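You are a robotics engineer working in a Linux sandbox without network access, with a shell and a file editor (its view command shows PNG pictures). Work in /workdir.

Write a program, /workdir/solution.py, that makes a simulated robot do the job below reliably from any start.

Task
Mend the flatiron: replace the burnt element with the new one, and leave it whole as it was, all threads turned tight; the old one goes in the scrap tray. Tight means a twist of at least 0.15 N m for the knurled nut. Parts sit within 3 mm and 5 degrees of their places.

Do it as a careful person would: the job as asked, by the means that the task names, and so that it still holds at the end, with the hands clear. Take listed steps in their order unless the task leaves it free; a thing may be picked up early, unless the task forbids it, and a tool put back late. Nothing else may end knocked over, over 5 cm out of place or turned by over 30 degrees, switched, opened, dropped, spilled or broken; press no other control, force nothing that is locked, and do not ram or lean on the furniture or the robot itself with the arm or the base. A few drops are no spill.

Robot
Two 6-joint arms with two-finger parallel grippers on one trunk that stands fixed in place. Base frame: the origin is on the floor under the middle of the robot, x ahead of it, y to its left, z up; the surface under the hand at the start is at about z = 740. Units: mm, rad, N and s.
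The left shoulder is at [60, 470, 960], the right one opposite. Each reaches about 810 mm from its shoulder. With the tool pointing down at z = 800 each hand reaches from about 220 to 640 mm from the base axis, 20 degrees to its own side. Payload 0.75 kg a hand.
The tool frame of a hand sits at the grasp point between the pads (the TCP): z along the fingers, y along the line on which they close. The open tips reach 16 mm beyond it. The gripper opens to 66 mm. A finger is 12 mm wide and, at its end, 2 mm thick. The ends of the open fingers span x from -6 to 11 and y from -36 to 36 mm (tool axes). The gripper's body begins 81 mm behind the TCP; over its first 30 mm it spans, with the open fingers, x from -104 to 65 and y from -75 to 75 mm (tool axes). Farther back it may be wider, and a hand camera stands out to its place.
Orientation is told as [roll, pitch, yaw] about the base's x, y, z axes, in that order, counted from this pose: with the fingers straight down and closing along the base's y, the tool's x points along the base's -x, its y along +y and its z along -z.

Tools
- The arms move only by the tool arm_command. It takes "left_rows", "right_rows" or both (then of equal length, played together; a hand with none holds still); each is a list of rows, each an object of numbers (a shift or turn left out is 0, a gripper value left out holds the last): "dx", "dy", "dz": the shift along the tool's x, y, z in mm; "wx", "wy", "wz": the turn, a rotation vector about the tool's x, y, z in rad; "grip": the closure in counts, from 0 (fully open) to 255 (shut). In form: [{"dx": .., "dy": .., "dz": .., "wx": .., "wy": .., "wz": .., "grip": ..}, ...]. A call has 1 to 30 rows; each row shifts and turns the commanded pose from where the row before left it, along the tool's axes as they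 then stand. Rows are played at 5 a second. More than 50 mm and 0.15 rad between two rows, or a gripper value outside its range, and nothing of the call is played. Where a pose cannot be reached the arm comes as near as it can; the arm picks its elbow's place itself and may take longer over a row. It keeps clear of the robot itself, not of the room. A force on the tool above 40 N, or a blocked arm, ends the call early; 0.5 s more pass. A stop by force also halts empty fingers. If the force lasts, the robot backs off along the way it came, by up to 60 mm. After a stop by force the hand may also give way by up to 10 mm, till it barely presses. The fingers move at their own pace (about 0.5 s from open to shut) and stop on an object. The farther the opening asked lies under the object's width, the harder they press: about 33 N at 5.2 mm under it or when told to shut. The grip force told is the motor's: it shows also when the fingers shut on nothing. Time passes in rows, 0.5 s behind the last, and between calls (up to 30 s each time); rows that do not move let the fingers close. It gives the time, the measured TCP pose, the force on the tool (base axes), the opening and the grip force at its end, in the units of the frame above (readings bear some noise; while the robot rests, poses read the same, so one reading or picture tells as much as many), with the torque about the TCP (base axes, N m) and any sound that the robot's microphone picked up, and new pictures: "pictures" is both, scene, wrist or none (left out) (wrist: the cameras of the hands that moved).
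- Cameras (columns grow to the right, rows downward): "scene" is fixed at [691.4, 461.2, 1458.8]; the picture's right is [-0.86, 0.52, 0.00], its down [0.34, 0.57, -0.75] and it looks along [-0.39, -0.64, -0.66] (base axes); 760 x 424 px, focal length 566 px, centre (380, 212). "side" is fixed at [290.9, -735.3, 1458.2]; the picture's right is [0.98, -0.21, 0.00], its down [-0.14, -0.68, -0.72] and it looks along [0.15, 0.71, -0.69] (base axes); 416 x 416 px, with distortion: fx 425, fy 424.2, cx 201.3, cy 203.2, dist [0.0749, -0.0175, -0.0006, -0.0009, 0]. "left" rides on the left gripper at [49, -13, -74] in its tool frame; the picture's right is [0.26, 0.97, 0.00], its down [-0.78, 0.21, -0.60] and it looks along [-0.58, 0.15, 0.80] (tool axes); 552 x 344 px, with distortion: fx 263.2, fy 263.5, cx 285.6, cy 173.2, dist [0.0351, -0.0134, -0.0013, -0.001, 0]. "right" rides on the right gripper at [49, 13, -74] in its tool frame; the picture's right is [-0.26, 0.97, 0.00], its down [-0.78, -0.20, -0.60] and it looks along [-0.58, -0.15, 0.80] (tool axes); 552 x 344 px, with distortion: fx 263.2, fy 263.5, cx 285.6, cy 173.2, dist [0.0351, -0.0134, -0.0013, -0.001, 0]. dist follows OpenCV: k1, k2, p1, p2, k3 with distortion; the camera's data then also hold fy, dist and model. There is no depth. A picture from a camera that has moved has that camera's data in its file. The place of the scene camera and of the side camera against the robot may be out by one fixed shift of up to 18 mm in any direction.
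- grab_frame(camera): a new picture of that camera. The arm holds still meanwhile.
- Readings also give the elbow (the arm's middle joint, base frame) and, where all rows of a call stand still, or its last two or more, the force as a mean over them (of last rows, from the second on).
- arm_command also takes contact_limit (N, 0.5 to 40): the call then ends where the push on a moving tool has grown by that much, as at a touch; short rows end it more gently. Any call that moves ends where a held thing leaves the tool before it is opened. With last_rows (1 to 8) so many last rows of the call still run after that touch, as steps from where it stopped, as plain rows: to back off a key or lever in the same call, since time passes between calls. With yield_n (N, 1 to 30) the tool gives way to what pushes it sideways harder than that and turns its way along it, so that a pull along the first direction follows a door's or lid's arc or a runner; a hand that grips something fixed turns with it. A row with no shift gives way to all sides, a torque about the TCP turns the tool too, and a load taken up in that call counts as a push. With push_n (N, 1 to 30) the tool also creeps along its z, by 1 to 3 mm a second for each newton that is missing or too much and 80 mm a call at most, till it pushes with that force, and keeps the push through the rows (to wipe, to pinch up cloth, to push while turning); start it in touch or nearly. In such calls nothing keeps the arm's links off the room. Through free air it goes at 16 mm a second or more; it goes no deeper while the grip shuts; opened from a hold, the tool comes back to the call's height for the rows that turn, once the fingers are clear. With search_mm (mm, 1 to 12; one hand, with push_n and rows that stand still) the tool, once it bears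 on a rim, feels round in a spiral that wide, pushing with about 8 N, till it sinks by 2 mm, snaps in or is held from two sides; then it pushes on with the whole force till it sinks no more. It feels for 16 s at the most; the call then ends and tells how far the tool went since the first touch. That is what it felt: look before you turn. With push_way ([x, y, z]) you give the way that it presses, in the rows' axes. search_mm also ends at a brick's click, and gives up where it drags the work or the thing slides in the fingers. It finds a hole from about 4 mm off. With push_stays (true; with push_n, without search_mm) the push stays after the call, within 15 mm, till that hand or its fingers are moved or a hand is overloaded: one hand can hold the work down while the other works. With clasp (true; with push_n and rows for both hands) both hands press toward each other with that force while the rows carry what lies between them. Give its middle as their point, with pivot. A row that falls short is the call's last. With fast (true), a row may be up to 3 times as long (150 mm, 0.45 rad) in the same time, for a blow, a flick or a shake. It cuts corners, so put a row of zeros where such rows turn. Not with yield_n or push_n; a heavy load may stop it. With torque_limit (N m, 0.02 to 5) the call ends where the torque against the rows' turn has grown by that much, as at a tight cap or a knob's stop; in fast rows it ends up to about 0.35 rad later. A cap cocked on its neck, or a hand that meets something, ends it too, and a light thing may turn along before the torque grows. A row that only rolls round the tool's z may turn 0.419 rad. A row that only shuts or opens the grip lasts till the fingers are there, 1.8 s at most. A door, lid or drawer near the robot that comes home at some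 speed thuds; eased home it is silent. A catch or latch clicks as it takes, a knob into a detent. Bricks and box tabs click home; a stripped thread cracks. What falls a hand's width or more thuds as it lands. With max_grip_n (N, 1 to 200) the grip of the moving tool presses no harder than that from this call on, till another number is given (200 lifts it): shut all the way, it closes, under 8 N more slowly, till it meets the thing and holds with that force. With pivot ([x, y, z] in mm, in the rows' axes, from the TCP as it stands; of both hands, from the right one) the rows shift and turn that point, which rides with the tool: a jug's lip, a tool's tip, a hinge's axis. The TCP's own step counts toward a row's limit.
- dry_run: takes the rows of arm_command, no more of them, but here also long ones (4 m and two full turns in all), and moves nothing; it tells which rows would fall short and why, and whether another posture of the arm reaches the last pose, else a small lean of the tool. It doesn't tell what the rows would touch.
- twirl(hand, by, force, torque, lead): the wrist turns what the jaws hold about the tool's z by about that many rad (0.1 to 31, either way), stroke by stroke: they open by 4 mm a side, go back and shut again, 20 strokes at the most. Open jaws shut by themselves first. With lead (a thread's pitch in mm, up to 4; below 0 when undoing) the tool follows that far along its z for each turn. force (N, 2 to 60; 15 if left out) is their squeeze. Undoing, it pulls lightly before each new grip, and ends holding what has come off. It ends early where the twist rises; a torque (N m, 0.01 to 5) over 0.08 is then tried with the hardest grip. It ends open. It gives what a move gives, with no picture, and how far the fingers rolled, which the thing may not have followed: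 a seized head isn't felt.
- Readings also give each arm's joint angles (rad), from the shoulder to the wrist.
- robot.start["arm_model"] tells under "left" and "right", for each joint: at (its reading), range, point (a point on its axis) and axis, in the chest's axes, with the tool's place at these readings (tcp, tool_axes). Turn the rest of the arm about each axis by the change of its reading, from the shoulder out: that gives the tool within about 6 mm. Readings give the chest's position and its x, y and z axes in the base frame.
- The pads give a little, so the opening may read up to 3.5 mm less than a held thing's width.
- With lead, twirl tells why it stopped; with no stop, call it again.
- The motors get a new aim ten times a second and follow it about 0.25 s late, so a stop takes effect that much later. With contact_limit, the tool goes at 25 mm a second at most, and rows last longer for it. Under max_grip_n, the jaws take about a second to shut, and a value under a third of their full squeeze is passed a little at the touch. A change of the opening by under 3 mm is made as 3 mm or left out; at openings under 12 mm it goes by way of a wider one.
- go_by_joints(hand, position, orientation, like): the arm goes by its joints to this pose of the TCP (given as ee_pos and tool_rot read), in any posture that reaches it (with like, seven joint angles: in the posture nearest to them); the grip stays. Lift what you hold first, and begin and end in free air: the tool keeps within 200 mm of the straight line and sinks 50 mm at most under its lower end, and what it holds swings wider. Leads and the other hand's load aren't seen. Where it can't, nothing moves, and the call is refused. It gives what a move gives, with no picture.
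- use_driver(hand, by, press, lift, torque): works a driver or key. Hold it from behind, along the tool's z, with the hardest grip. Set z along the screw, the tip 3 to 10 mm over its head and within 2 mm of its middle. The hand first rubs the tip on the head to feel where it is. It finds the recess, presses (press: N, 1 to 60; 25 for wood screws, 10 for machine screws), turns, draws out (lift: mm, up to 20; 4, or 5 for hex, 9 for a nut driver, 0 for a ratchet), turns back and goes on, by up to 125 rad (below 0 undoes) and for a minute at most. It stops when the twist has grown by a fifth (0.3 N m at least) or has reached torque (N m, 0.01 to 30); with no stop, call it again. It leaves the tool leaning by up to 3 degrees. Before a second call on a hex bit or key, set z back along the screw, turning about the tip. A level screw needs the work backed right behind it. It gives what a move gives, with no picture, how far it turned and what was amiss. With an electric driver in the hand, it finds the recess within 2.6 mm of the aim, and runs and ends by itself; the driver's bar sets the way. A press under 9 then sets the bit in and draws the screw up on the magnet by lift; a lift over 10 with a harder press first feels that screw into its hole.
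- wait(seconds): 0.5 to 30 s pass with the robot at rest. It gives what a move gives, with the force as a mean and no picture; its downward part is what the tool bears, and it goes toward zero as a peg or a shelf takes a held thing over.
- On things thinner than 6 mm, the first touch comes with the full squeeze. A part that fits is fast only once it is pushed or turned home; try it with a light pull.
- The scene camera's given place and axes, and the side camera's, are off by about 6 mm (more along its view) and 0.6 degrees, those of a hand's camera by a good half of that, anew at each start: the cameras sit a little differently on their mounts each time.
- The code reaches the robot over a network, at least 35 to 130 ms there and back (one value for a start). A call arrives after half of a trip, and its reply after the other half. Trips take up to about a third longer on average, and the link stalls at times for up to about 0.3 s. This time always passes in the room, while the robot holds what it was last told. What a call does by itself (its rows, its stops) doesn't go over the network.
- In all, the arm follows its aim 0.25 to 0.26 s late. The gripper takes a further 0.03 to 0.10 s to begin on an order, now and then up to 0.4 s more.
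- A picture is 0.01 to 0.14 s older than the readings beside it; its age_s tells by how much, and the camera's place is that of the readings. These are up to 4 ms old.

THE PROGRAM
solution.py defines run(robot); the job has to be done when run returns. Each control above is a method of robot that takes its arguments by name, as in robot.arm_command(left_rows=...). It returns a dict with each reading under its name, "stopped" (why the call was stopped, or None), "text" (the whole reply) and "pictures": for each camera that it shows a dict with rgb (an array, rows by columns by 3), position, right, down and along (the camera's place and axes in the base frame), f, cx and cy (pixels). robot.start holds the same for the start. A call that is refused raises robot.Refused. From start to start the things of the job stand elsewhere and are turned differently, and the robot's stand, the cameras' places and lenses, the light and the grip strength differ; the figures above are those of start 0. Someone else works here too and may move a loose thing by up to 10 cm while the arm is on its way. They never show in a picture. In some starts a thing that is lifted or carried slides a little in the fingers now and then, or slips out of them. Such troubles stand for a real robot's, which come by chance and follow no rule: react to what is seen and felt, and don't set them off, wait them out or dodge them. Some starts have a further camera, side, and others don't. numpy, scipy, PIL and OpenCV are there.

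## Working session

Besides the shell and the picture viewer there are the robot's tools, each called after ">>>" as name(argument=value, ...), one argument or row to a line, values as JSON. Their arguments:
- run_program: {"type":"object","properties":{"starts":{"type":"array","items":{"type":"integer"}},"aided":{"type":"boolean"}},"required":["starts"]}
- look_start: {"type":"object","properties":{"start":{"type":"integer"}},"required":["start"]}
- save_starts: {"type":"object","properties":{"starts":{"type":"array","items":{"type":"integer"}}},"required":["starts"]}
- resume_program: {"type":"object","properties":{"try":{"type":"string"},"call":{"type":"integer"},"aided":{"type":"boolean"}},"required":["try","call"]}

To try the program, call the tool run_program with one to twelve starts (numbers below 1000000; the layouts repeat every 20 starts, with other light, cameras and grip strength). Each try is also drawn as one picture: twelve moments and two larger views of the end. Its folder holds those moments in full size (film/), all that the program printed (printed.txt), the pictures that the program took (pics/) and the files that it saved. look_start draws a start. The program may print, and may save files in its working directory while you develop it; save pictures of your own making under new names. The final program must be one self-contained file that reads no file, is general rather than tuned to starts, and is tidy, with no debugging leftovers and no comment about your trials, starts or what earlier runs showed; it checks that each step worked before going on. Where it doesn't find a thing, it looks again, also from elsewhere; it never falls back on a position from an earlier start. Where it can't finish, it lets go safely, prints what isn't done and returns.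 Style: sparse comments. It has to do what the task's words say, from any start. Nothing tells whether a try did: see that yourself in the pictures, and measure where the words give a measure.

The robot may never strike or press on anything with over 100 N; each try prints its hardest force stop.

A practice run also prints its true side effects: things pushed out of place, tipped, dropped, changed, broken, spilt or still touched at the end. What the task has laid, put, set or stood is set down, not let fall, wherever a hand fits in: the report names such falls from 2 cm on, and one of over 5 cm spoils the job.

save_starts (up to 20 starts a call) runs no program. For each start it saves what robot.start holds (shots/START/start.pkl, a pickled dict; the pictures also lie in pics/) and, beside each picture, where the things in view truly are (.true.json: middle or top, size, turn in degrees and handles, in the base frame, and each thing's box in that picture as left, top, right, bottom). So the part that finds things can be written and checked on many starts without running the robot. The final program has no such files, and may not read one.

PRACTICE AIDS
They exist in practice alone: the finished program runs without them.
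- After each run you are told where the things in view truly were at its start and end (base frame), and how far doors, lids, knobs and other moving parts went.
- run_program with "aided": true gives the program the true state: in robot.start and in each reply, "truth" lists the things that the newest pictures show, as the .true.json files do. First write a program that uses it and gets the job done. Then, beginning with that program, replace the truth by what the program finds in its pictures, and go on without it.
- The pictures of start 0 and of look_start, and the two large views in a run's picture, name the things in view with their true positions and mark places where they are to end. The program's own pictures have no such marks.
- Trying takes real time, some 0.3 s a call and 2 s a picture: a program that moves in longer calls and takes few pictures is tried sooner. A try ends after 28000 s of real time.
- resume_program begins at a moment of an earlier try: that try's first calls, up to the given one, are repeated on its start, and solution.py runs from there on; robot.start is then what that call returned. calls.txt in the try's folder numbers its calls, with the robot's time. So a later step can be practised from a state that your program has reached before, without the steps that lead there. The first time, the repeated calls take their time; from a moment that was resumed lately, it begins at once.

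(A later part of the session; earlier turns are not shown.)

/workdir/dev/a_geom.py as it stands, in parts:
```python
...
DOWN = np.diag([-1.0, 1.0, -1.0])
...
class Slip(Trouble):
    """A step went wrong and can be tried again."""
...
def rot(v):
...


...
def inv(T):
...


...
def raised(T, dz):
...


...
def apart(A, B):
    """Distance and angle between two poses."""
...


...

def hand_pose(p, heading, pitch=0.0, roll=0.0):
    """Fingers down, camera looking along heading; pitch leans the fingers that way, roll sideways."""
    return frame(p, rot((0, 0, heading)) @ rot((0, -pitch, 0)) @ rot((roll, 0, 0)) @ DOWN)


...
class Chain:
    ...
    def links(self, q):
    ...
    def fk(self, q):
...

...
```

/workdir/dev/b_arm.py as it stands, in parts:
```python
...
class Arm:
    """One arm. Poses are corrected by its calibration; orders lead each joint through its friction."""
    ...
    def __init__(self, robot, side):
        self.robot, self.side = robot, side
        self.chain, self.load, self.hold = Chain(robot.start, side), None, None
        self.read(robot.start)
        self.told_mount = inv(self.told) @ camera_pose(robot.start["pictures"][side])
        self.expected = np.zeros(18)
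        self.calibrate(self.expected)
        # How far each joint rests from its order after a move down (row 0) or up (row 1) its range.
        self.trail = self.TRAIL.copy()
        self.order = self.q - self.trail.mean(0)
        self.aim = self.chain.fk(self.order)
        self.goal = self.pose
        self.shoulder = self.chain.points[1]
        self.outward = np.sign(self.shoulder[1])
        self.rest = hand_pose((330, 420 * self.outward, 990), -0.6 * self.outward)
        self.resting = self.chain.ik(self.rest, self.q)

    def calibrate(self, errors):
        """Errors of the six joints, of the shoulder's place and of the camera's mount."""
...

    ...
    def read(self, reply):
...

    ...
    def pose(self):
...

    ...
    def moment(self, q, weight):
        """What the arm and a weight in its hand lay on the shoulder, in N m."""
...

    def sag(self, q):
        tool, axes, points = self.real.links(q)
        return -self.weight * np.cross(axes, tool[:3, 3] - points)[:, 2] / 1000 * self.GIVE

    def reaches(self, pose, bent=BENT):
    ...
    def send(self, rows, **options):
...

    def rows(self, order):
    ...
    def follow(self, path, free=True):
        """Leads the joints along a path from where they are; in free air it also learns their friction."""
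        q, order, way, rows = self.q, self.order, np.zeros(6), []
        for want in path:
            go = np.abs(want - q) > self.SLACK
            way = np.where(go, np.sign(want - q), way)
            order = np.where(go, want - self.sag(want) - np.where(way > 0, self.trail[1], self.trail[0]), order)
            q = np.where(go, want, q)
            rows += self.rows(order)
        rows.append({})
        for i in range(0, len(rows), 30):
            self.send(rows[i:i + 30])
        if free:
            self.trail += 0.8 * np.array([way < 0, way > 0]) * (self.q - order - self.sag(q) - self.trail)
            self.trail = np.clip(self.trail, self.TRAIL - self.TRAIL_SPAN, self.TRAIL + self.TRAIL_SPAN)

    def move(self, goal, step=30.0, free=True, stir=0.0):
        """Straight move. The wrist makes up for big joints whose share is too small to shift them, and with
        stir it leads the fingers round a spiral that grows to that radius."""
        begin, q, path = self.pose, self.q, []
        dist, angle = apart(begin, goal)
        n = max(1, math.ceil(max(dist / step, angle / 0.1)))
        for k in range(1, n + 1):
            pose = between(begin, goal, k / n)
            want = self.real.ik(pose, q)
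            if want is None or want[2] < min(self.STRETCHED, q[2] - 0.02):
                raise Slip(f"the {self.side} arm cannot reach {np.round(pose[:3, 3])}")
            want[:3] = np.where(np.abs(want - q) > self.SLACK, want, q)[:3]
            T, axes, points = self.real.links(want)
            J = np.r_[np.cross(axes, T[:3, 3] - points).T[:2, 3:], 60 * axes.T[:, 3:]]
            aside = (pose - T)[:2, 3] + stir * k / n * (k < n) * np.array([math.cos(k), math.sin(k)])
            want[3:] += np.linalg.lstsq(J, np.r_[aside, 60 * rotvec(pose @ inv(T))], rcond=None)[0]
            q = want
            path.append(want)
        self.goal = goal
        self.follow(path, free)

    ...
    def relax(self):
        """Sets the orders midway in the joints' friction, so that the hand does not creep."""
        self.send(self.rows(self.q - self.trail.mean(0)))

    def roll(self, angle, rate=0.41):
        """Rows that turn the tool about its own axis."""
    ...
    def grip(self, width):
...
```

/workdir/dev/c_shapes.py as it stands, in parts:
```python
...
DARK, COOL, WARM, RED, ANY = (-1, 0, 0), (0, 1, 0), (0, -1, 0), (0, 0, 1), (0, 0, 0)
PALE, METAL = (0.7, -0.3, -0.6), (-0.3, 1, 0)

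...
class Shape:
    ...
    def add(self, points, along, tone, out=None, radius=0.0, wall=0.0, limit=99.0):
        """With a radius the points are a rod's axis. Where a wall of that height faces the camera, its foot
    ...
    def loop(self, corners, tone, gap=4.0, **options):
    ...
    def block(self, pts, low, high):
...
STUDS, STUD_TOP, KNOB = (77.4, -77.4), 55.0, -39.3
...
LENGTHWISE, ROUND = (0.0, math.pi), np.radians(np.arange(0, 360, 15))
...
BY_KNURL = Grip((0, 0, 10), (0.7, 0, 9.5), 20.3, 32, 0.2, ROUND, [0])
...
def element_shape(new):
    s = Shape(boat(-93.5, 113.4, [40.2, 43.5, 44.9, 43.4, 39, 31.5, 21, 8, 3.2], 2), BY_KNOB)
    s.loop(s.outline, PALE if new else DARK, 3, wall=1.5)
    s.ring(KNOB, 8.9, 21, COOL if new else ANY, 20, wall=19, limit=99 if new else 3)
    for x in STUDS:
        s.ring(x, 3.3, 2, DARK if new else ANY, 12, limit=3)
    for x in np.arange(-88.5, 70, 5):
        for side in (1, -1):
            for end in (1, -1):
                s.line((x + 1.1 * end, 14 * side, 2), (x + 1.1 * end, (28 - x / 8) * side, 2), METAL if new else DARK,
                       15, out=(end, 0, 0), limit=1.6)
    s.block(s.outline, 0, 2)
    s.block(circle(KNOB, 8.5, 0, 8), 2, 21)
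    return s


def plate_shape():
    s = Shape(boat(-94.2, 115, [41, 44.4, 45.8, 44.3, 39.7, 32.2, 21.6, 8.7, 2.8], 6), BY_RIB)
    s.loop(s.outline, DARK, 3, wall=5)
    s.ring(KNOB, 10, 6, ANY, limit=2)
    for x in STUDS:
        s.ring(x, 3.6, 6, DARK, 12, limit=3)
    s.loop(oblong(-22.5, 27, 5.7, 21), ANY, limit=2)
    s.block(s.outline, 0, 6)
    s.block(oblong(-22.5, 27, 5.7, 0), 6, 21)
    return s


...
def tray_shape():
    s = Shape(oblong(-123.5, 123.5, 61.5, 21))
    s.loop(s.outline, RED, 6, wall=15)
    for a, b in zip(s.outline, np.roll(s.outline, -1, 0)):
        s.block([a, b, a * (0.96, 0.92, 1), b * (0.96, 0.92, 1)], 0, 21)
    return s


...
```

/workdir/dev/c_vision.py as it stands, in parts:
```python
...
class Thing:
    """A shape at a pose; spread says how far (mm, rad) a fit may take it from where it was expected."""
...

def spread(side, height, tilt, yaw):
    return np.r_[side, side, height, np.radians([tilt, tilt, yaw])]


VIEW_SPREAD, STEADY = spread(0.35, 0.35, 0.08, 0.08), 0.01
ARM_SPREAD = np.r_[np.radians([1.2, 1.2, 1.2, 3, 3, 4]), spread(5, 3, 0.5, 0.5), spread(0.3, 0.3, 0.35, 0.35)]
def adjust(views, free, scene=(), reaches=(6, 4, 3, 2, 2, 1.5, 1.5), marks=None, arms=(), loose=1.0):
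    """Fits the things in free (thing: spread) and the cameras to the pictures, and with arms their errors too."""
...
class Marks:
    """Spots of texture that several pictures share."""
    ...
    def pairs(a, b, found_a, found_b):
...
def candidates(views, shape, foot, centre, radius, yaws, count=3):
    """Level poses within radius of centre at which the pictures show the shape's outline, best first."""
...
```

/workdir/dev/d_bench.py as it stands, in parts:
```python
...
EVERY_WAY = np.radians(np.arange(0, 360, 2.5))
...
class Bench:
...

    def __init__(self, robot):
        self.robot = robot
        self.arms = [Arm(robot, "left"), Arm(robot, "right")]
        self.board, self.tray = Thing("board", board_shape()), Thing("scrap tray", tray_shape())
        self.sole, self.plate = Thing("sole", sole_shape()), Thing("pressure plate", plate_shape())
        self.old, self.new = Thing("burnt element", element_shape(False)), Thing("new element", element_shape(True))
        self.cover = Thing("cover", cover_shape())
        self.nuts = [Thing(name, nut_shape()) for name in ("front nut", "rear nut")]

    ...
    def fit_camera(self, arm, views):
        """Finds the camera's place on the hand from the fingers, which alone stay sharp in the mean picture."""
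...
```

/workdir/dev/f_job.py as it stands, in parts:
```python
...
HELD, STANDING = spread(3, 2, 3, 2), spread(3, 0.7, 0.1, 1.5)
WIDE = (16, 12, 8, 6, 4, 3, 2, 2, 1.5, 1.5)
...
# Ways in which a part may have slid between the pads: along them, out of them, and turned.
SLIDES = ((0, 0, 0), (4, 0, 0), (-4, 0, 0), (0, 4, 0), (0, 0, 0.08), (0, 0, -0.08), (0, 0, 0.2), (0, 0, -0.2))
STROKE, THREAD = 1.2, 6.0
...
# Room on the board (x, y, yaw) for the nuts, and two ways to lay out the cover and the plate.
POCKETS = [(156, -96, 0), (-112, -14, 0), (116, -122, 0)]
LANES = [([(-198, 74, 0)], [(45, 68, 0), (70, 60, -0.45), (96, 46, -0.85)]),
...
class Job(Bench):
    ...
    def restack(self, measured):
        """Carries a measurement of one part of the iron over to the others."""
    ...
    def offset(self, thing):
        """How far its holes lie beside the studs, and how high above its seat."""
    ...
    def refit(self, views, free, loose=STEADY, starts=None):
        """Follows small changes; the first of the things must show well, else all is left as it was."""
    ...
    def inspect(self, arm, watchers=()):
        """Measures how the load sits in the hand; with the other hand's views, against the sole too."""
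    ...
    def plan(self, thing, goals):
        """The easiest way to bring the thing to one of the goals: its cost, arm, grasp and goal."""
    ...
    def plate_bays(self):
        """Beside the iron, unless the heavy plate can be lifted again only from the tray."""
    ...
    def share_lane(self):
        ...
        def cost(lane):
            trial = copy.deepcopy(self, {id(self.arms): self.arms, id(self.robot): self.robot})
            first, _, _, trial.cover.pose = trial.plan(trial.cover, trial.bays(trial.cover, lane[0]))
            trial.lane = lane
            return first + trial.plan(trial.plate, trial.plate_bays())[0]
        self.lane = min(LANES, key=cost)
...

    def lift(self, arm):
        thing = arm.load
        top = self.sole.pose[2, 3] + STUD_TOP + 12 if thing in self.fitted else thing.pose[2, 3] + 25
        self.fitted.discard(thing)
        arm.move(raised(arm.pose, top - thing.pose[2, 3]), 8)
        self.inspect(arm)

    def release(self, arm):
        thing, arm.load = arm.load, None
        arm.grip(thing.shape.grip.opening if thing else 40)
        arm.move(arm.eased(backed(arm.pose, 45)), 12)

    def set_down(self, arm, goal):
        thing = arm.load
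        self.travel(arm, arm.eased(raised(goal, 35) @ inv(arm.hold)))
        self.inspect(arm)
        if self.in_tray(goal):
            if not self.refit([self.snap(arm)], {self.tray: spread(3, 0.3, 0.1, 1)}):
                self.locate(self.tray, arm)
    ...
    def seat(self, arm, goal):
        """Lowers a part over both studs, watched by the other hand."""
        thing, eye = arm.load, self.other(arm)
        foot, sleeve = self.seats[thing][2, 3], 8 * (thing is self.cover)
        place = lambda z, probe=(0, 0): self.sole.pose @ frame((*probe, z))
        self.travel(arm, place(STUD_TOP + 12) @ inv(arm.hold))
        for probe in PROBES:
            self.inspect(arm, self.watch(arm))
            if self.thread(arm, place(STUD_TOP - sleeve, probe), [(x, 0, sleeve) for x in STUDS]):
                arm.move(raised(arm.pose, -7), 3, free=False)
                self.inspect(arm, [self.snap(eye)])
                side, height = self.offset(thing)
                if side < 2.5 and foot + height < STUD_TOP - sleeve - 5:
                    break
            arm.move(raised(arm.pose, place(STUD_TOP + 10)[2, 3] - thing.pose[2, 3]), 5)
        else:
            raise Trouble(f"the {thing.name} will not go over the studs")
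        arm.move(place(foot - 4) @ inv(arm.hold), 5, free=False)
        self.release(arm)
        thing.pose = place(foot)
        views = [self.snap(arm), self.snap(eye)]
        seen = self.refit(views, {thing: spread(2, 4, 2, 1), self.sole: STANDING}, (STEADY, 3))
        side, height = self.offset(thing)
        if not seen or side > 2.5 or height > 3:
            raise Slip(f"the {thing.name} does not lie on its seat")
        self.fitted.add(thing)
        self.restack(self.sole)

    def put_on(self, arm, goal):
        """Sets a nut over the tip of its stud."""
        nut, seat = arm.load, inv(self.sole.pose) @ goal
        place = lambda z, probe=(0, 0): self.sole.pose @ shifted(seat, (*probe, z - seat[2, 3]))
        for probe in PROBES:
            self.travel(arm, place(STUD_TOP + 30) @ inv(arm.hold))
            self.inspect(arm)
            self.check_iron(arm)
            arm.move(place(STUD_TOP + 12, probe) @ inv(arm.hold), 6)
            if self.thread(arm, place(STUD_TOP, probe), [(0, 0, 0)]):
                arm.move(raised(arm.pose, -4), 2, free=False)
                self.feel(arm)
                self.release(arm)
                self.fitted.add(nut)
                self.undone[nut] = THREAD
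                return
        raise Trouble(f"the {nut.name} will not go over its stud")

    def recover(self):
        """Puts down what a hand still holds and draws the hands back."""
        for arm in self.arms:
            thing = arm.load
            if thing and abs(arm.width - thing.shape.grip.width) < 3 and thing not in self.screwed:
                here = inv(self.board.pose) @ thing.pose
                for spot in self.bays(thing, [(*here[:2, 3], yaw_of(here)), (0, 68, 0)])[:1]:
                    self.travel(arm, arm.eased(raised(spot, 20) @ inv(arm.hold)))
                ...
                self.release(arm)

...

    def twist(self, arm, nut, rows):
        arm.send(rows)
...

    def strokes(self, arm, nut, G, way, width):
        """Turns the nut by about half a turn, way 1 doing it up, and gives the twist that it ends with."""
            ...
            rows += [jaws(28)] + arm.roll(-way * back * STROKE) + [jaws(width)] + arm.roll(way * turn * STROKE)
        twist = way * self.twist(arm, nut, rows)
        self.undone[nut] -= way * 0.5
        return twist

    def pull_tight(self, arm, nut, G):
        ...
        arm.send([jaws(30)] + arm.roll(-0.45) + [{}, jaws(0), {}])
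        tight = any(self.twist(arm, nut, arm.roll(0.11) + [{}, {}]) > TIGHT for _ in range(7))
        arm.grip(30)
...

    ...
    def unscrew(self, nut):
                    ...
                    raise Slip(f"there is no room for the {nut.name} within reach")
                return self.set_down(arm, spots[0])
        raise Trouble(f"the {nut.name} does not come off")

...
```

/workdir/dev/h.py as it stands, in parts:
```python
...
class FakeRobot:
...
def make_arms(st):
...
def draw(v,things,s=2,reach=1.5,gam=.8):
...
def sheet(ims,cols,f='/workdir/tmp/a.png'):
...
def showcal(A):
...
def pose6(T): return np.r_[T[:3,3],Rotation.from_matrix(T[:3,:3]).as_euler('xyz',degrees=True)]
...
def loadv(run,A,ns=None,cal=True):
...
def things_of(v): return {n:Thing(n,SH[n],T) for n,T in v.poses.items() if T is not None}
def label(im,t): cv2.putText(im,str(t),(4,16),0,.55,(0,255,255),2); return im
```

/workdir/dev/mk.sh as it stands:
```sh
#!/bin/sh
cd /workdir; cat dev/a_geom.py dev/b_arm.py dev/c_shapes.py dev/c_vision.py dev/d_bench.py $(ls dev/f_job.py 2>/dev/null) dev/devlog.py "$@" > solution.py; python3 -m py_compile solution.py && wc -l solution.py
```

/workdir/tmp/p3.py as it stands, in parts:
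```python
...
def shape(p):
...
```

```bash
cd /workdir && cat > tmp/kf2.py <<'E'
exec(open('/workdir/dev/h.py').read())
import matplotlib; matplotlib.use('Agg')
E
python3 -c "import matplotlib" 2>&1; cat > tmp/kf2.py <<'E'
exec(open('/workdir/dev/h.py').read())
MID=np.array([400,0,900.])
def jac(a,q):
    T,axes,points=a.chain.links(q); return np.r_[np.cross(axes,MID-points).T,axes.T]
R=[]
for st in (200,203,205,207,212,215):
    A=list(make_arms(st).values()); D=np.loadtxt(f'/workdir/runs/025_start{st}/joints.txt')
    for k,a in enumerate(A):
        H=[];y=[];jj=[];M=[]
        Dk=D[D[:,1]==k]
        for d in Dk[(Dk[:,2]==1)&(Dk[:,3]==0)]:
            q0,o0,w,o,q=d[4:34].reshape(5,6); Ji=np.linalg.inv(jac(a,o))
            for j in range(6):
                if abs(q[j]-q0[j])>np.radians(.4) and abs(o[j]-o0[j])>np.radians(.4) and (q[j]-q0[j])*(o[j]-o0[j])>0 and abs(o[j]-o0[j])<np.radians(12):
                    h=np.zeros(18); h[6*int(q[j]>q0[j])+j]=1; h[12:]=Ji[j]; H.append(h); y.append(q[j]-o[j]); jj.append(j); M.append((a.moment(q,0),np.degrees(q[j]-q0[j]),q[2]))
        if len(y)<150: continue
        H=np.array(H);y=np.array(y);jj=np.array(jj);M=np.array(M)
        sig=np.r_[np.radians([.3]*12),[10]*3,np.radians([1]*3)]; p0=np.r_[Arm.TRAIL.ravel(),np.zeros(6)]
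        x=p0+np.linalg.solve(H.T@H/np.radians(.25)**2+np.diag(sig**-2),H.T@(y-H@p0)/np.radians(.25)**2)
        q0,o0=Dk[0,4:10],Dk[0,10:16]; print(st,k,'start lag',np.degrees(q0-o0-np.linalg.solve(jac(a,o0),x[12:])))
        lag=np.degrees(y-H[:,12:]@x[12:]); R.append(np.c_[np.full(len(y),st*10+k),jj,M,lag])
R=np.concatenate(R)
for j in (1,2):
  for up in (0,1):
    print('joint',j+1,'up' if up else 'down')
    for s in np.unique(R[:,0]):
        r=R[(R[:,0]==s)&(R[:,1]==j)&((R[:,3]>0)==up)]
        print('  ',int(s),*[f'{lo}:{np.mean(r[m,5]):.2f}±{np.std(r[m,5]):.2f}({m.sum()})' for lo,hi in((6,9),(9,10),(10,10.5),(10.5,11),(11,13)) for m in [(r[:,2]>lo)&(r[:,2]<hi)] if m.sum()>1])
E
python3 tmp/kf2.py
```

```text
Traceback (most recent call last):
  File "<string>", line 1, in <module>
    import matplotlib
ModuleNotFoundError: No module named 'matplotlib'
200 1 start lag [-0.05  0.27  0.74  0.07  0.21  0.24]
203 0 start lag [-0.15  0.56  0.2   0.44  0.23 -0.21]
203 1 start lag [-0.1   0.38  0.09  0.28  0.59 -0.19]
205 0 start lag [-0.06  0.63 -0.4  -0.08  0.6  -0.11]
207 0 start lag [-0.13  0.32  0.55  0.19 -0.02 -0.04]
207 1 start lag [-0.09  0.68  0.4   0.21  0.36 -0.4 ]
212 1 start lag [-0.    0.26  0.35  0.04  0.01 -0.12]
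215 1 start lag [ 0.    0.61 -0.21 -0.19  0.63 -0.36]
joint 2 down
   2001 6:1.39±0.18(11)
   2030 6:1.66±0.44(25) 9:1.90±0.07(4)
   2031 6:1.44±0.21(27) 9:1.91±0.01(2)
   2050 9:1.41±0.82(31)
   2070 6:1.82±0.23(35) 9:2.16±0.21(16)
   2071 6:1.78±0.17(13)
   2121 6:1.39±0.15(31) 9:1.90±0.21(2)
   2151 6:1.83±0.24(16) 9:1.31±0.96(19) 10:2.38±0.38(8)
joint 2 up
   2001 6:0.16±0.23(17)
   2030 6:-0.05±0.14(28) 9:0.18±0.14(6)
   2031 6:-0.22±0.16(31) 9:-0.01±0.14(3)
   2050 9:-0.08±0.33(32) 10:0.08±0.16(12)
   2070 6:0.20±0.16(26) 9:0.38±0.21(37)
   2071 6:0.11±0.20(10) 10:0.38±0.43(4)
   2121 6:-0.09±0.12(38) 9:0.04±0.24(4)
   2151 6:-0.02±0.17(13) 9:0.12±0.21(25) 10:0.36±0.21(7)
joint 3 down
   2001 6:1.09±0.22(10) 9:0.73±0.62(2)
   2030 6:0.75±0.20(19) 9:0.81±0.20(5)
   2031 6:0.90±0.24(24) 9:1.12±0.06(2)
   2050 9:0.53±0.61(30) 10:0.64±0.28(9)
   2070 6:0.92±0.27(16) 9:1.05±0.33(31)
   2071 6:1.00±0.08(6) 10:1.18±0.64(2)
   2121 6:0.87±0.18(28) 9:0.62±0.72(4)
   2151 6:0.94±0.26(9) 9:1.24±0.48(27) 10:0.84±0.57(7)
joint 3 up
   2001 6:0.28±0.35(19)
   2030 6:0.12±0.30(27) 9:-0.06±0.08(3)
   2031 6:0.29±0.26(28) 9:0.32±0.16(3)
   2050 9:0.05±0.58(26)
   2070 6:0.36±0.26(28) 9:0.17±0.43(17)
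   2071 6:0.38±0.30(11) 10:-0.07±0.51(2)
   2121 6:-0.10±0.16(25) 9:0.11±0.43(9)
   2151 6:0.07±0.24(16) 9:0.32±0.31(12) 10:0.19±0.60(15)
```

```bash
cd /workdir && cat > tmp/kf3.py <<'E'
exec(open('/workdir/dev/h.py').read())
MID=np.array([400,0,900.])
def jac(a,q,p=MID):
    T,axes,points=a.chain.links(q); return np.r_[np.cross(axes,(T[:3,3] if p is None else p)-points).T,axes.T]
S=[]
for st in (200,203,205,207,212,215):
    A=list(make_arms(st).values()); D=np.loadtxt(f'/workdir/runs/025_start{st}/joints.txt')
    for k,a in enumerate(A):
        Dk=D[D[:,1]==k]; seq=[]
        if st==205: Dk=Dk[Dk[:,0]<188]
        if st==215: Dk=Dk[Dk[:,0]<230]
        for d in Dk[Dk[:,2]==1]:
            q0,o0,w,o,q=d[4:34].reshape(5,6); W={0:0,5:4.9,2.5:2.5}[d[3]]
            tool,axes,points=a.real.links(q); sag=-W*np.cross(axes,tool[:3,3]-points)[:,2]/1000*a.GIVE
            way=np.where(abs(w-q0)>a.SLACK,np.sign(w-q0),0); big=abs(w-q0).max()>.3
            seq.append((way,q-o-sag,np.linalg.inv(jac(a,o)),jac(a,q,None)[:3],a.moment(q,0),q-w,big,d[3],q[2]))
        S.append((seq,a,Dk[0,4:10],Dk[0,10:16]))
def ev(qn,rn,px,slope,T0,start):
    E=[]
    for seq,a,q0,o0 in S:
        x=np.r_[np.radians(T0).ravel(),jac(a,o0)@(q0-o0-np.radians(start))]; P=np.diag(np.r_[np.radians([.1,.3,.3,.25,.25,.2]*2),[px]*3,[px/600]*3]**2)
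        for way,lag,Ji,Jp,M,old,big,W,q3 in seq:
            lag=lag.copy(); lag[1]-=np.radians(slope[int(way[1]>0)])*(M-8)
            H=np.c_[np.diag(way<0),np.diag(way>0),Ji]*(way!=0)[:,None]; e=(lag-H@x)*(way!=0)
            if not big and way[:3].any(): E.append((np.linalg.norm(Jp@e),np.linalg.norm(Jp@(old*(way!=0))),q3))
            P[:12,:12]+=np.diag(np.radians(np.tile(qn,2))**2)
            K=P@H.T@np.linalg.inv(H@P@H.T+np.diag(np.radians(rn)**2)); x=x+K@e; P=P-K@H@P
    E=np.array(E); m=E[:,2]<.7
    return np.r_[np.sqrt((E[:,:2]**2).mean(0)),np.median(E[:,:2],0),np.sqrt((E[m,:2]**2).mean(0))]
T0=[[.08,1.55,.9,.25,.25,0],[-.08,0,.2,.12,0,-.2]]; start=[-.07,.45,.2,.15,.3,-.15]; rn=np.array([.1,.2,.25,.2,.25,.22])
for f in (.05,.15,.3,.6,1.2):
    print(f,ev(rn*f,rn,3,(.27,.12),T0,start),ev(rn*f,rn,3,(0,0),T0,start),ev(rn*f,rn,.01,(.27,.12),T0,start))
E
python3 tmp/kf3.py
```

```text
0.05 [2.3  2.45 1.51 1.74 3.55 3.05] [2.95 2.45 1.86 1.74 4.59 3.05] [2.36 2.45 1.52 1.74 3.64 3.05]
0.15 [2.31 2.45 1.42 1.74 3.6  3.05] [2.59 2.45 1.63 1.74 4.03 3.05] [2.35 2.45 1.45 1.74 3.7  3.05]
0.3 [2.38 2.45 1.45 1.74 3.6  3.05] [2.54 2.45 1.55 1.74 3.79 3.05] [2.44 2.45 1.45 1.74 3.77 3.05]
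0.6 [2.61 2.45 1.47 1.74 3.66 3.05] [2.7  2.45 1.55 1.74 3.65 3.05] [2.68 2.45 1.48 1.74 3.91 3.05]
1.2 [3.01 2.45 1.59 1.74 3.82 3.05] [3.04 2.45 1.6  1.74 3.67 3.05] [3.08 2.45 1.54 1.74 4.1  3.05]
```

```bash
cd /workdir && python3 - <<'E'
def sub(f,*pairs):
    s=open(f).read()
    for a,b in zip(pairs[::2],pairs[1::2]):
        assert s.count(a)==1,(f,a,s.count(a)); s=s.replace(a,b)
    open(f,'w').write(s)
open('dev/sub.py','w').write('''def sub(f,*pairs):
    f='/workdir/dev/'+f; s=open(f).read()
    for a,b in zip(pairs[::2],pairs[1::2]):
        if isinstance(a,tuple):
            i=s.index(a[0]); j=s.index(a[1],i); s=s[:i]+b+s[j:]
        else:
            assert s.count(a)==1,(f,a,s.count(a)); s=s.replace(a,b)
    open(f,'w').write(s)
''')
exec(open('dev/sub.py').read())
sub('a_geom.py','rot((0, -pitch, 0)) @ rot((roll, 0, 0)) @ DOWN','rot((roll, 0, 0)) @ rot((0, -pitch, 0)) @ DOWN')
sub('b_arm.py',
('    GIVE =','\n    def __init__'),'''    GIVE = np.radians([0, 0, 0.6, 0.8, 0.6, 0])  # for each N m of a load
    STRENGTH = 12.35  # N m that the shoulder can still raise
    # How far each joint rests from its order after a move down (row 0) or up (row 1) its range, and the scatter.
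    TRAIL = np.radians([[0.08, 1.55, 0.9, 0.25, 0.25, 0], [-0.08, 0, 0.2, 0.12, 0, -0.2]])
    SCATTER = np.radians([0.1, 0.2, 0.25, 0.2, 0.25, 0.22])
''',
('        # How far each joint rests from its order after a move down (row 0) or up (row 1) its range.\n        self.trail','        self.aim = self.chain.fk(self.order)\n        self.goal'),
'''        self.trail = self.TRAIL.copy()
        self.doubt = np.diag(np.r_[self.SCATTER, self.SCATTER, spread(3, 3, 0.3, 0.3)] ** 2)
        self.order = self.q - np.radians([-0.07, 0.45, 0.2, 0.15, 0.3, -0.15])
''',
'''        return -self.weight * np.cross(axes, tool[:3, 3] - points)[:, 2] / 1000 * self.GIVE
''','''        sag = -self.weight * np.cross(axes, tool[:3, 3] - points)[:, 2] / 1000 * self.GIVE
        sag[1] = math.radians(0.2) * (self.moment(q, self.weight) - 8)
        return sag
''',
('        if free:\n            self.trail +=','    def move('),'''        if free:
            self.learn(way)

    def learn(self, way):
        """Shares out the miss of a move between the friction and the commanded pose, which is never told."""
        _, axes, points = self.chain.links(self.order)
        drift = np.linalg.pinv(np.r_[np.cross(axes, (400, 0, 900) - points).T, axes.T])
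        H = np.c_[np.diag(way < 0), np.diag(way > 0), drift * np.abs(way)[:, None]]
        miss = self.q - self.order - self.sag(self.q) - np.where(way > 0, self.trail[1], self.trail[0])
        self.doubt += np.diag(np.r_[0.6 * np.tile(self.SCATTER, 2), spread(0.1, 0.1, 0.01, 0.01)] ** 2)
        gain = self.doubt @ H.T @ np.linalg.inv(H @ self.doubt @ H.T + np.diag(self.SCATTER ** 2))
        change = gain @ np.clip(miss, -0.025, 0.025)
        self.doubt -= gain @ H @ self.doubt
        span = 3.5 * self.SCATTER
        self.trail = np.clip(self.trail + change[:12].reshape(2, 6), self.TRAIL - span, self.TRAIL + span)
        self.order = self.order + drift @ change[12:]
        self.aim = self.chain.fk(self.order)

''',
'self.send(self.rows(self.q - self.trail.mean(0)))','self.send(self.rows(self.q - self.sag(self.q) - self.trail.mean(0)))')
s=open('dev/c_vision.py').read()
sp='''def spread(side, height, tilt, yaw):
    return np.r_[side, side, height, np.radians([tilt, tilt, yaw])]


'''
sub('c_vision.py',sp,'')
sub('a_geom.py','def hand_pose(',sp.replace(':\n','''):\n    """How uncertain a pose is, in mm and degrees."""\n'''[1:],1)+'def hand_pose(')
sub('c_shapes.py','''    for a, b in zip(s.outline, np.roll(s.outline, -1, 0)):
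        s.block([a, b, a * (0.96''','''    s.block(s.outline, 0, 4)
    for a, b in zip(s.outline, np.roll(s.outline, -1, 0)):
        s.block([a, b, a * (0.96''')
sub('f_job.py',
"SLIDES = ((0, 0, 0), (4, 0, 0), (-4, 0, 0), (0, 4, 0), (0, 0, 0.08), (0, 0, -0.08), (0, 0, 0.2), (0, 0, -0.2))",
"SLIDES = [(0, 0, 0)] + [s * np.array(d) for d in ((4, 0, 0), (0, 4, 0), (0, 0, 0.08), (0, 0, 0.2)) for s in (1, -1)]",
"POCKETS = [(156, -96, 0), (-112, -14, 0), (116, -122, 0)]",
"POCKETS = [(x, y, yaw) for x, y in ((154, -120), (-112, -14), (108, -124)) for yaw in LENGTHWISE]",
('    def lift(self','    def release('),'''    def lift(self, arm):
        """Raises the load; off the studs in stages, so that a jammed part does not take the iron along."""
        thing, low = arm.load, arm.pose
        if thing in self.fitted:
            rise = self.sole.pose[2, 3] + STUD_TOP + 12 - thing.pose[2, 3]
            for height in np.linspace(0, rise, 2 + int(max(rise, 0) / 16))[1:]:
                for step, stir in ((8, 0), (1, 2)):
                    arm.move(raised(low, height), step, False, stir)
                    if arm.pose[2, 3] > low[2, 3] + height - 9:
                        break
                else:
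                    raise Slip(f"the {thing.name} jams on the studs")
            self.fitted.remove(thing)
        else:
            arm.move(raised(low, 25), 8)
        self.inspect(arm)

''',
('        seen = self.refit(views, {thing: spread(2, 4','    def put_on('),'''        free = {thing: spread(2, 4, 2, 1), **({} if thing is self.cover else {self.sole: STANDING})}
        seen = self.refit(views, free, (STEADY, 3))
        side, height = self.offset(thing)
        if not seen or side > 6 or height > 3.5:
            raise Slip(f"the {thing.name} does not lie on its seat")
        self.fitted.add(thing)
        self.restack(thing if thing is self.cover else self.sole)

''',
'''            if thing and abs(arm.width - thing.shape.grip.width) < 3 and thing not in self.screwed:
''','''            if thing in self.fitted and thing not in self.nuts:
                arm.move(self.sole.pose @ self.seats[thing] @ inv(arm.hold), 5, free=False)
            elif thing and abs(arm.width - thing.shape.grip.width) < 3 and thing not in self.fitted:
''',
'''                return self.set_down(arm, spots[0])''','''                return self.set_down(arm, min(spots, key=lambda T: apart(T, nut.pose) @ np.r_[1, 100]))''',
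'''            return first + trial.plan(trial.plate, trial.plate_bays())[0]''','''            bays = trial.plate_bays()
            return first + trial.plan(trial.plate, bays)[0] + 1.5 * any(map(self.in_tray, bays))''',
('    def twist(self','    def strokes('),'''    def turn(self, arm, nut, rows):
        arm.send(rows)
        if abs(arm.width - BY_KNURL.width) > 2.5:
            raise Slip(f"the {nut.name} is not between the fingers")
        return arm.torque[2]

''',
'''        twist = way * self.twist(arm, nut, rows)
        self.undone[nut] -= way * 0.5
        return twist''','''        torque = way * self.turn(arm, nut, rows)
        self.undone[nut] -= way * 0.5
        return torque''','self.twist(arm, nut, arm.roll(0.11)','self.turn(arm, nut, arm.roll(0.11)')
E
grep -n "def spread" -A3 dev/a_geom.py; grep -n "self.goal" dev/b_arm.py dev/d_bench.py dev/f_job.py
cat > tmp/v2.py <<'E'
exec(open('/workdir/dev/h.py').read())
# tone tests for plate / burnt on all saved views where they are known
import glob,re
def plate(tone):
    s=plate_shape(); k=(s.points[:,2]==6)&(s.limit>50); s.tones[k]=tone; return s
def burnt(tone):
    s=element_shape(False); k=(s.limit>50); s.tones[k]=tone; return s
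C=[('pressure plate',plate,[(200,[182,184]),(200,[188]),(200,[197]),(200,[201]),(200,[210,212]),(203,[217]),(203,[221]),(203,[298,300]),(203,[304]),(203,[310]),(207,[234]),(207,[238]),(207,[332])]),
   ('burnt element',burnt,[(203,[229,231]),(203,[241]),(203,[245]),(207,[254]),(207,[264]),(207,[268])])]
for name,fn,L in C:
  for st,ns in L:
    A=make_arms(st); V=loadv(f'025_start{st}',A,ns); T=things_of(V[-1]); out=[]
    for tone in (DARK,(-.7,0,-.7),(-.6,.3,-.75),(-.5,.5,-.7),(-.7,.7,0)):
        t=Thing(name,fn(tone),T[name].pose); sc=[x for k,x in T.items() if k not in(name,'board')]
        for v in V: v.nudge=np.zeros(6)
        adjust(V,{t:HELD},sc,WIDE[3:],loose=STEADY); out.append(f'{t.score:.2f} {twist(t.pose,T[name].pose)[:3].round(1)}')
    print(name[:5],st,ns,*out,sep=' | ')
E
python3 tmp/v2.py
```

```text
104:def spread(side, height, tilt, yaw):
105-    """How uncertain a pose is, in mm and degrees."""
106-    return np.r_[side, side, height, np.radians([tilt, tilt, yaw])]
107-
dev/b_arm.py:26:        self.goal = self.pose
dev/b_arm.py:163:        self.goal = goal
press | 200 | [182, 184] | 0.94 [ 0.2 -0.5 -1.2] | 0.86 [ 0.2 -0.6 -0.9] | 0.64 [ 0.1 -0.7  1.6] | 0.54 [ 0.  -0.7  1.8] | 0.75 [ 0.1 -0.7 -0.6]
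press | 200 | [188] | 0.86 [-0.   0.3  0.7] | 0.72 [-0.   0.2  0.9] | 0.70 [-0.1  0.4  0.7] | 0.58 [-0.2 -0.1  0. ] | 0.73 [-0.1  0.3  0.7]
press | 200 | [197] | 0.81 [ 0.1  0.3 -0.5] | 0.79 [ 0.1  0.3 -0.6] | 0.78 [ 0.1  0.3 -0.7] | 0.78 [ 0.1  0.3 -0.8] | 0.78 [ 0.1  0.3 -0.7]
press | 200 | [201] | 0.27 [-0.   0.   1.1] | 0.76 [ 0.  -0.1  0.9] | 0.84 [ 0.1 -0.1  0.8] | 0.84 [ 0.1 -0.1  0.7] | 0.83 [ 0.  -0.1  0.8]
press | 200 | [210, 212] | 0.39 [-0.7  1.9  3.4] | 0.79 [-1.7 -0.1  2.6] | 0.90 [-1.3 -0.1  2.4] | 0.90 [-1.1 -0.1  2.3] | 0.81 [-1.7 -0.1  2.6]
press | 203 | [217] | 0.85 [ 0.2  0.6 -0.2] | 0.89 [ 0.2  0.7 -0.2] | 0.90 [ 0.2  0.8 -0.4] | 0.79 [ 0.2  1.  -0.5] | 0.87 [ 0.3  0.8 -0.4]
press | 203 | [221] | 0.76 [ 0.   0.1 -0.1] | 0.75 [ 0.1  0.1 -0.1] | 0.71 [ 0.2  0.2 -0.3] | 0.67 [ 0.4  0.2 -0.4] | 0.77 [ 0.2  0.1 -0.2]
press | 203 | [298, 300] | 0.81 [ 3.9  2.8 -3.5] | 0.86 [ 4.1  2.9 -3.7] | 0.87 [ 4.2  2.9 -3.6] | 0.56 [ 3.4  2.5 -1.5] | 0.89 [ 4.3  3.  -3.8]
press | 203 | [304] | 0.78 [-0.2  0.1 -0.1] | 0.78 [-0.2  0.1 -0.2] | 0.80 [ 0.1  0.2 -0.4] | 0.78 [ 0.2  0.3 -0.6] | 0.80 [-0.   0.2 -0.4]
press | 203 | [310] | 0.88 [ 0.5  0.2 -0.5] | 0.88 [ 0.5  0.3 -0.6] | 0.81 [ 0.7  0.3 -0.7] | 0.80 [ 0.7  0.3 -0.7] | 0.81 [ 0.6  0.3 -0.7]
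press | 207 | [234] | 0.61 [-0.2 -0.1 -0.1] | 0.72 [-0.2 -0.1 -0.1] | 0.79 [-0.2 -0.1 -0.2] | 0.79 [-0.2 -0.  -0.2] | 0.78 [-0.2 -0.1 -0.2]
press | 207 | [238] | 0.69 [-0.3 -0.2 -0.2] | 0.70 [-0.3 -0.3 -0.2] | 0.78 [-0.3 -0.2 -0.2] | 0.76 [-0.3 -0.3 -0.3] | 0.78 [-0.3 -0.2 -0.2]
press | 207 | [332] | 0.67 [-0.4  0.1 -0.6] | 0.68 [-0.4  0.1 -0.6] | 0.84 [-0.3  0.1 -0.7] | 0.84 [-0.3 -0.  -0.7] | 0.84 [-0.3  0.1 -0.6]
burnt | 203 | [229, 231] | 0.93 [1.1 1.2 0.7] | 0.81 [1.  1.1 1. ] | 0.55 [0.7 1.4 0.6] | 0.39 [-0.7  1.4  0.3] | 0.59 [0.8 1.3 0.8]
burnt | 203 | [241] | 0.87 [ 0.2  0.1 -0.2] | 0.88 [ 0.2  0.1 -0.2] | 0.88 [ 0.3  0.2 -0.5] | 0.86 [ 0.2  0.2 -0.3] | 0.88 [ 0.2  0.2 -0.4]
burnt | 203 | [245] | 0.57 [-0.  -0.1 -0.3] | 0.79 [-0.3  0.3  0.9] | 0.83 [-0.3  0.2  0.8] | 0.87 [-0.3  0.1  0.7] | 0.75 [-0.2  0.1  0.3]
burnt | 207 | [254] | 0.96 [-0.4  0.2 -0.1] | 0.93 [-0.4  0.2 -0. ] | 0.83 [-0.4  0.2  0. ] | 0.63 [-0.4  0.2 -0.3] | 0.89 [-0.4  0.2  0.1]
burnt | 207 | [264] | 0.85 [-0.4  0.1  0.4] | 0.85 [-0.4  0.1  0.3] | 0.89 [-0.4  0.2  0.3] | 0.95 [-0.3  0.2  0.1] | 0.90 [-0.4  0.2  0.3]
burnt | 207 | [268] | 0.62 [-0.3 -0.3 -0. ] | 0.89 [-0.6 -0.1  0.9] | 0.94 [-0.5 -0.2  0.5] | 0.94 [-0.5 -0.3  0.4] | 0.81 [-0.3 -0.3  0.1]
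```

```bash
cd /workdir && python3 - <<'E'
exec(open('dev/sub.py').read())
sub('c_shapes.py','PALE, METAL = (0.7, -0.3, -0.6), (-0.3, 1, 0)','PALE, DULL, METAL = (0.7, -0.3, -0.6), (-0.8, 0, -0.6), (-0.3, 1, 0)','PALE if new else DARK, 3','PALE if new else DULL, 3','s.loop(s.outline, DARK, 3, wall=5)','s.loop(s.outline, DULL, 3, wall=5)')
E
cat > tmp/v3.py <<'E'
exec(open('/workdir/dev/h.py').read())
st=int(sys.argv[1]); J=Job(FakeRobot(st)); A={a.side:a for a in J.arms}
V=loadv(f'025_start{st}',A,range(33))
for s,a in A.items():
    a.expected=np.zeros(18); a.calibrate(np.zeros(18)); J.fit_camera(a,[v for v in V if v.arm is a])
M=Marks(V); adjust(V,{},reaches=(60,40,25,15,10,6,4,3,2,1.5),marks=M,arms=J.arms); print('marks',len(M.points),M.error); showcal(A)
for dz in (0,14,-14):
  for T in candidates(V,J.cover.shape,762+dz,(450,0),300,EVERY_WAY):
    out=[]
    for reaches in ((6,4,3,2,2,1.5,1.5),WIDE):
        t=Thing('c',J.cover.shape,T); adjust(V,{t:spread(5,8,1,4)},[],reaches,loose=STEADY); out+=[round(t.score,2),t.seen,pose6(t.pose).round(1)]
    print(dz,*out)
    if 'best' not in globals() or t.score>best.score: best=t
sheet([label(draw(v,[best],s=.7),v.n) for v in V],4)
E
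python3 tmp/v3.py 203
```

```text
marks 373 0.21987853578174205
   [-0.09 -0.04 -0.5   3.48 -0.99 -0.86  0.17  1.83 -1.82  0.42 -0.52  0.02  0.78  1.3  -4.75 -0.16  0.17  0.16]
   [ 0.08  0.3  -0.17 -2.96  1.28  1.38 -0.16 -1.82  1.82  0.41  0.52  0.01 -2.39 -0.14  4.32  0.22  0.3  -0.22]
0 0.48 2202.0 [360.8 -29.5 761.2   0.7  -0.7 -90.7] 0.49 2204.0 [361.1 -30.  762.1   1.1  -1.3 -90.7]
0 0.28 2177.0 [360.  -39.4 760.3   0.1   0.6 -90.8] 0.48 2204.0 [360.6 -31.4 761.4   0.6  -2.  -91.1]
0 0.29 2168.0 [359.8 -17.  760.9  -0.3  -0.9 -92.2] 0.34 2205.0 [360.7 -24.9 761.    0.6  -0.4 -91.1]
14 0.22 2170.0 [361.  -40.  773.1   1.    0.2 -91.6] 0.45 2169.0 [359.6 -31.3 767.1  -0.4   0.7 -91. ]
14 0.19 2151.0 [361.4 -23.6 773.3  -0.1  -0.3 -92.6] 0.41 2202.0 [360.9 -28.  764.3   0.7  -0.1 -91.1]
14 0.19 2144.0 [362.3 -53.4 775.1   0.4  -0.4 -89.9] 0.23 2168.0 [362.6 -50.7 772.6   1.9  -0.9 -88.9]
-14 0.26 2185.0 [360.  -35.9 752.8   0.   -0.8 -90.2] 0.48 2208.0 [360.7 -30.3 760.2   0.6  -0.7 -90.7]
-14 0.2 2158.0 [358.3 -49.1 749.6  -0.1   0.6 -92.2] 0.22 2172.0 [359.4 -47.  752.6   0.3   1.1 -91.9]
-14 0.2 2158.0 [359.4 -62.  748.3  -1.    1.  -90. ] 0.2 2149.0 [359.  -57.4 750.6  -1.    2.6 -90.3]
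```

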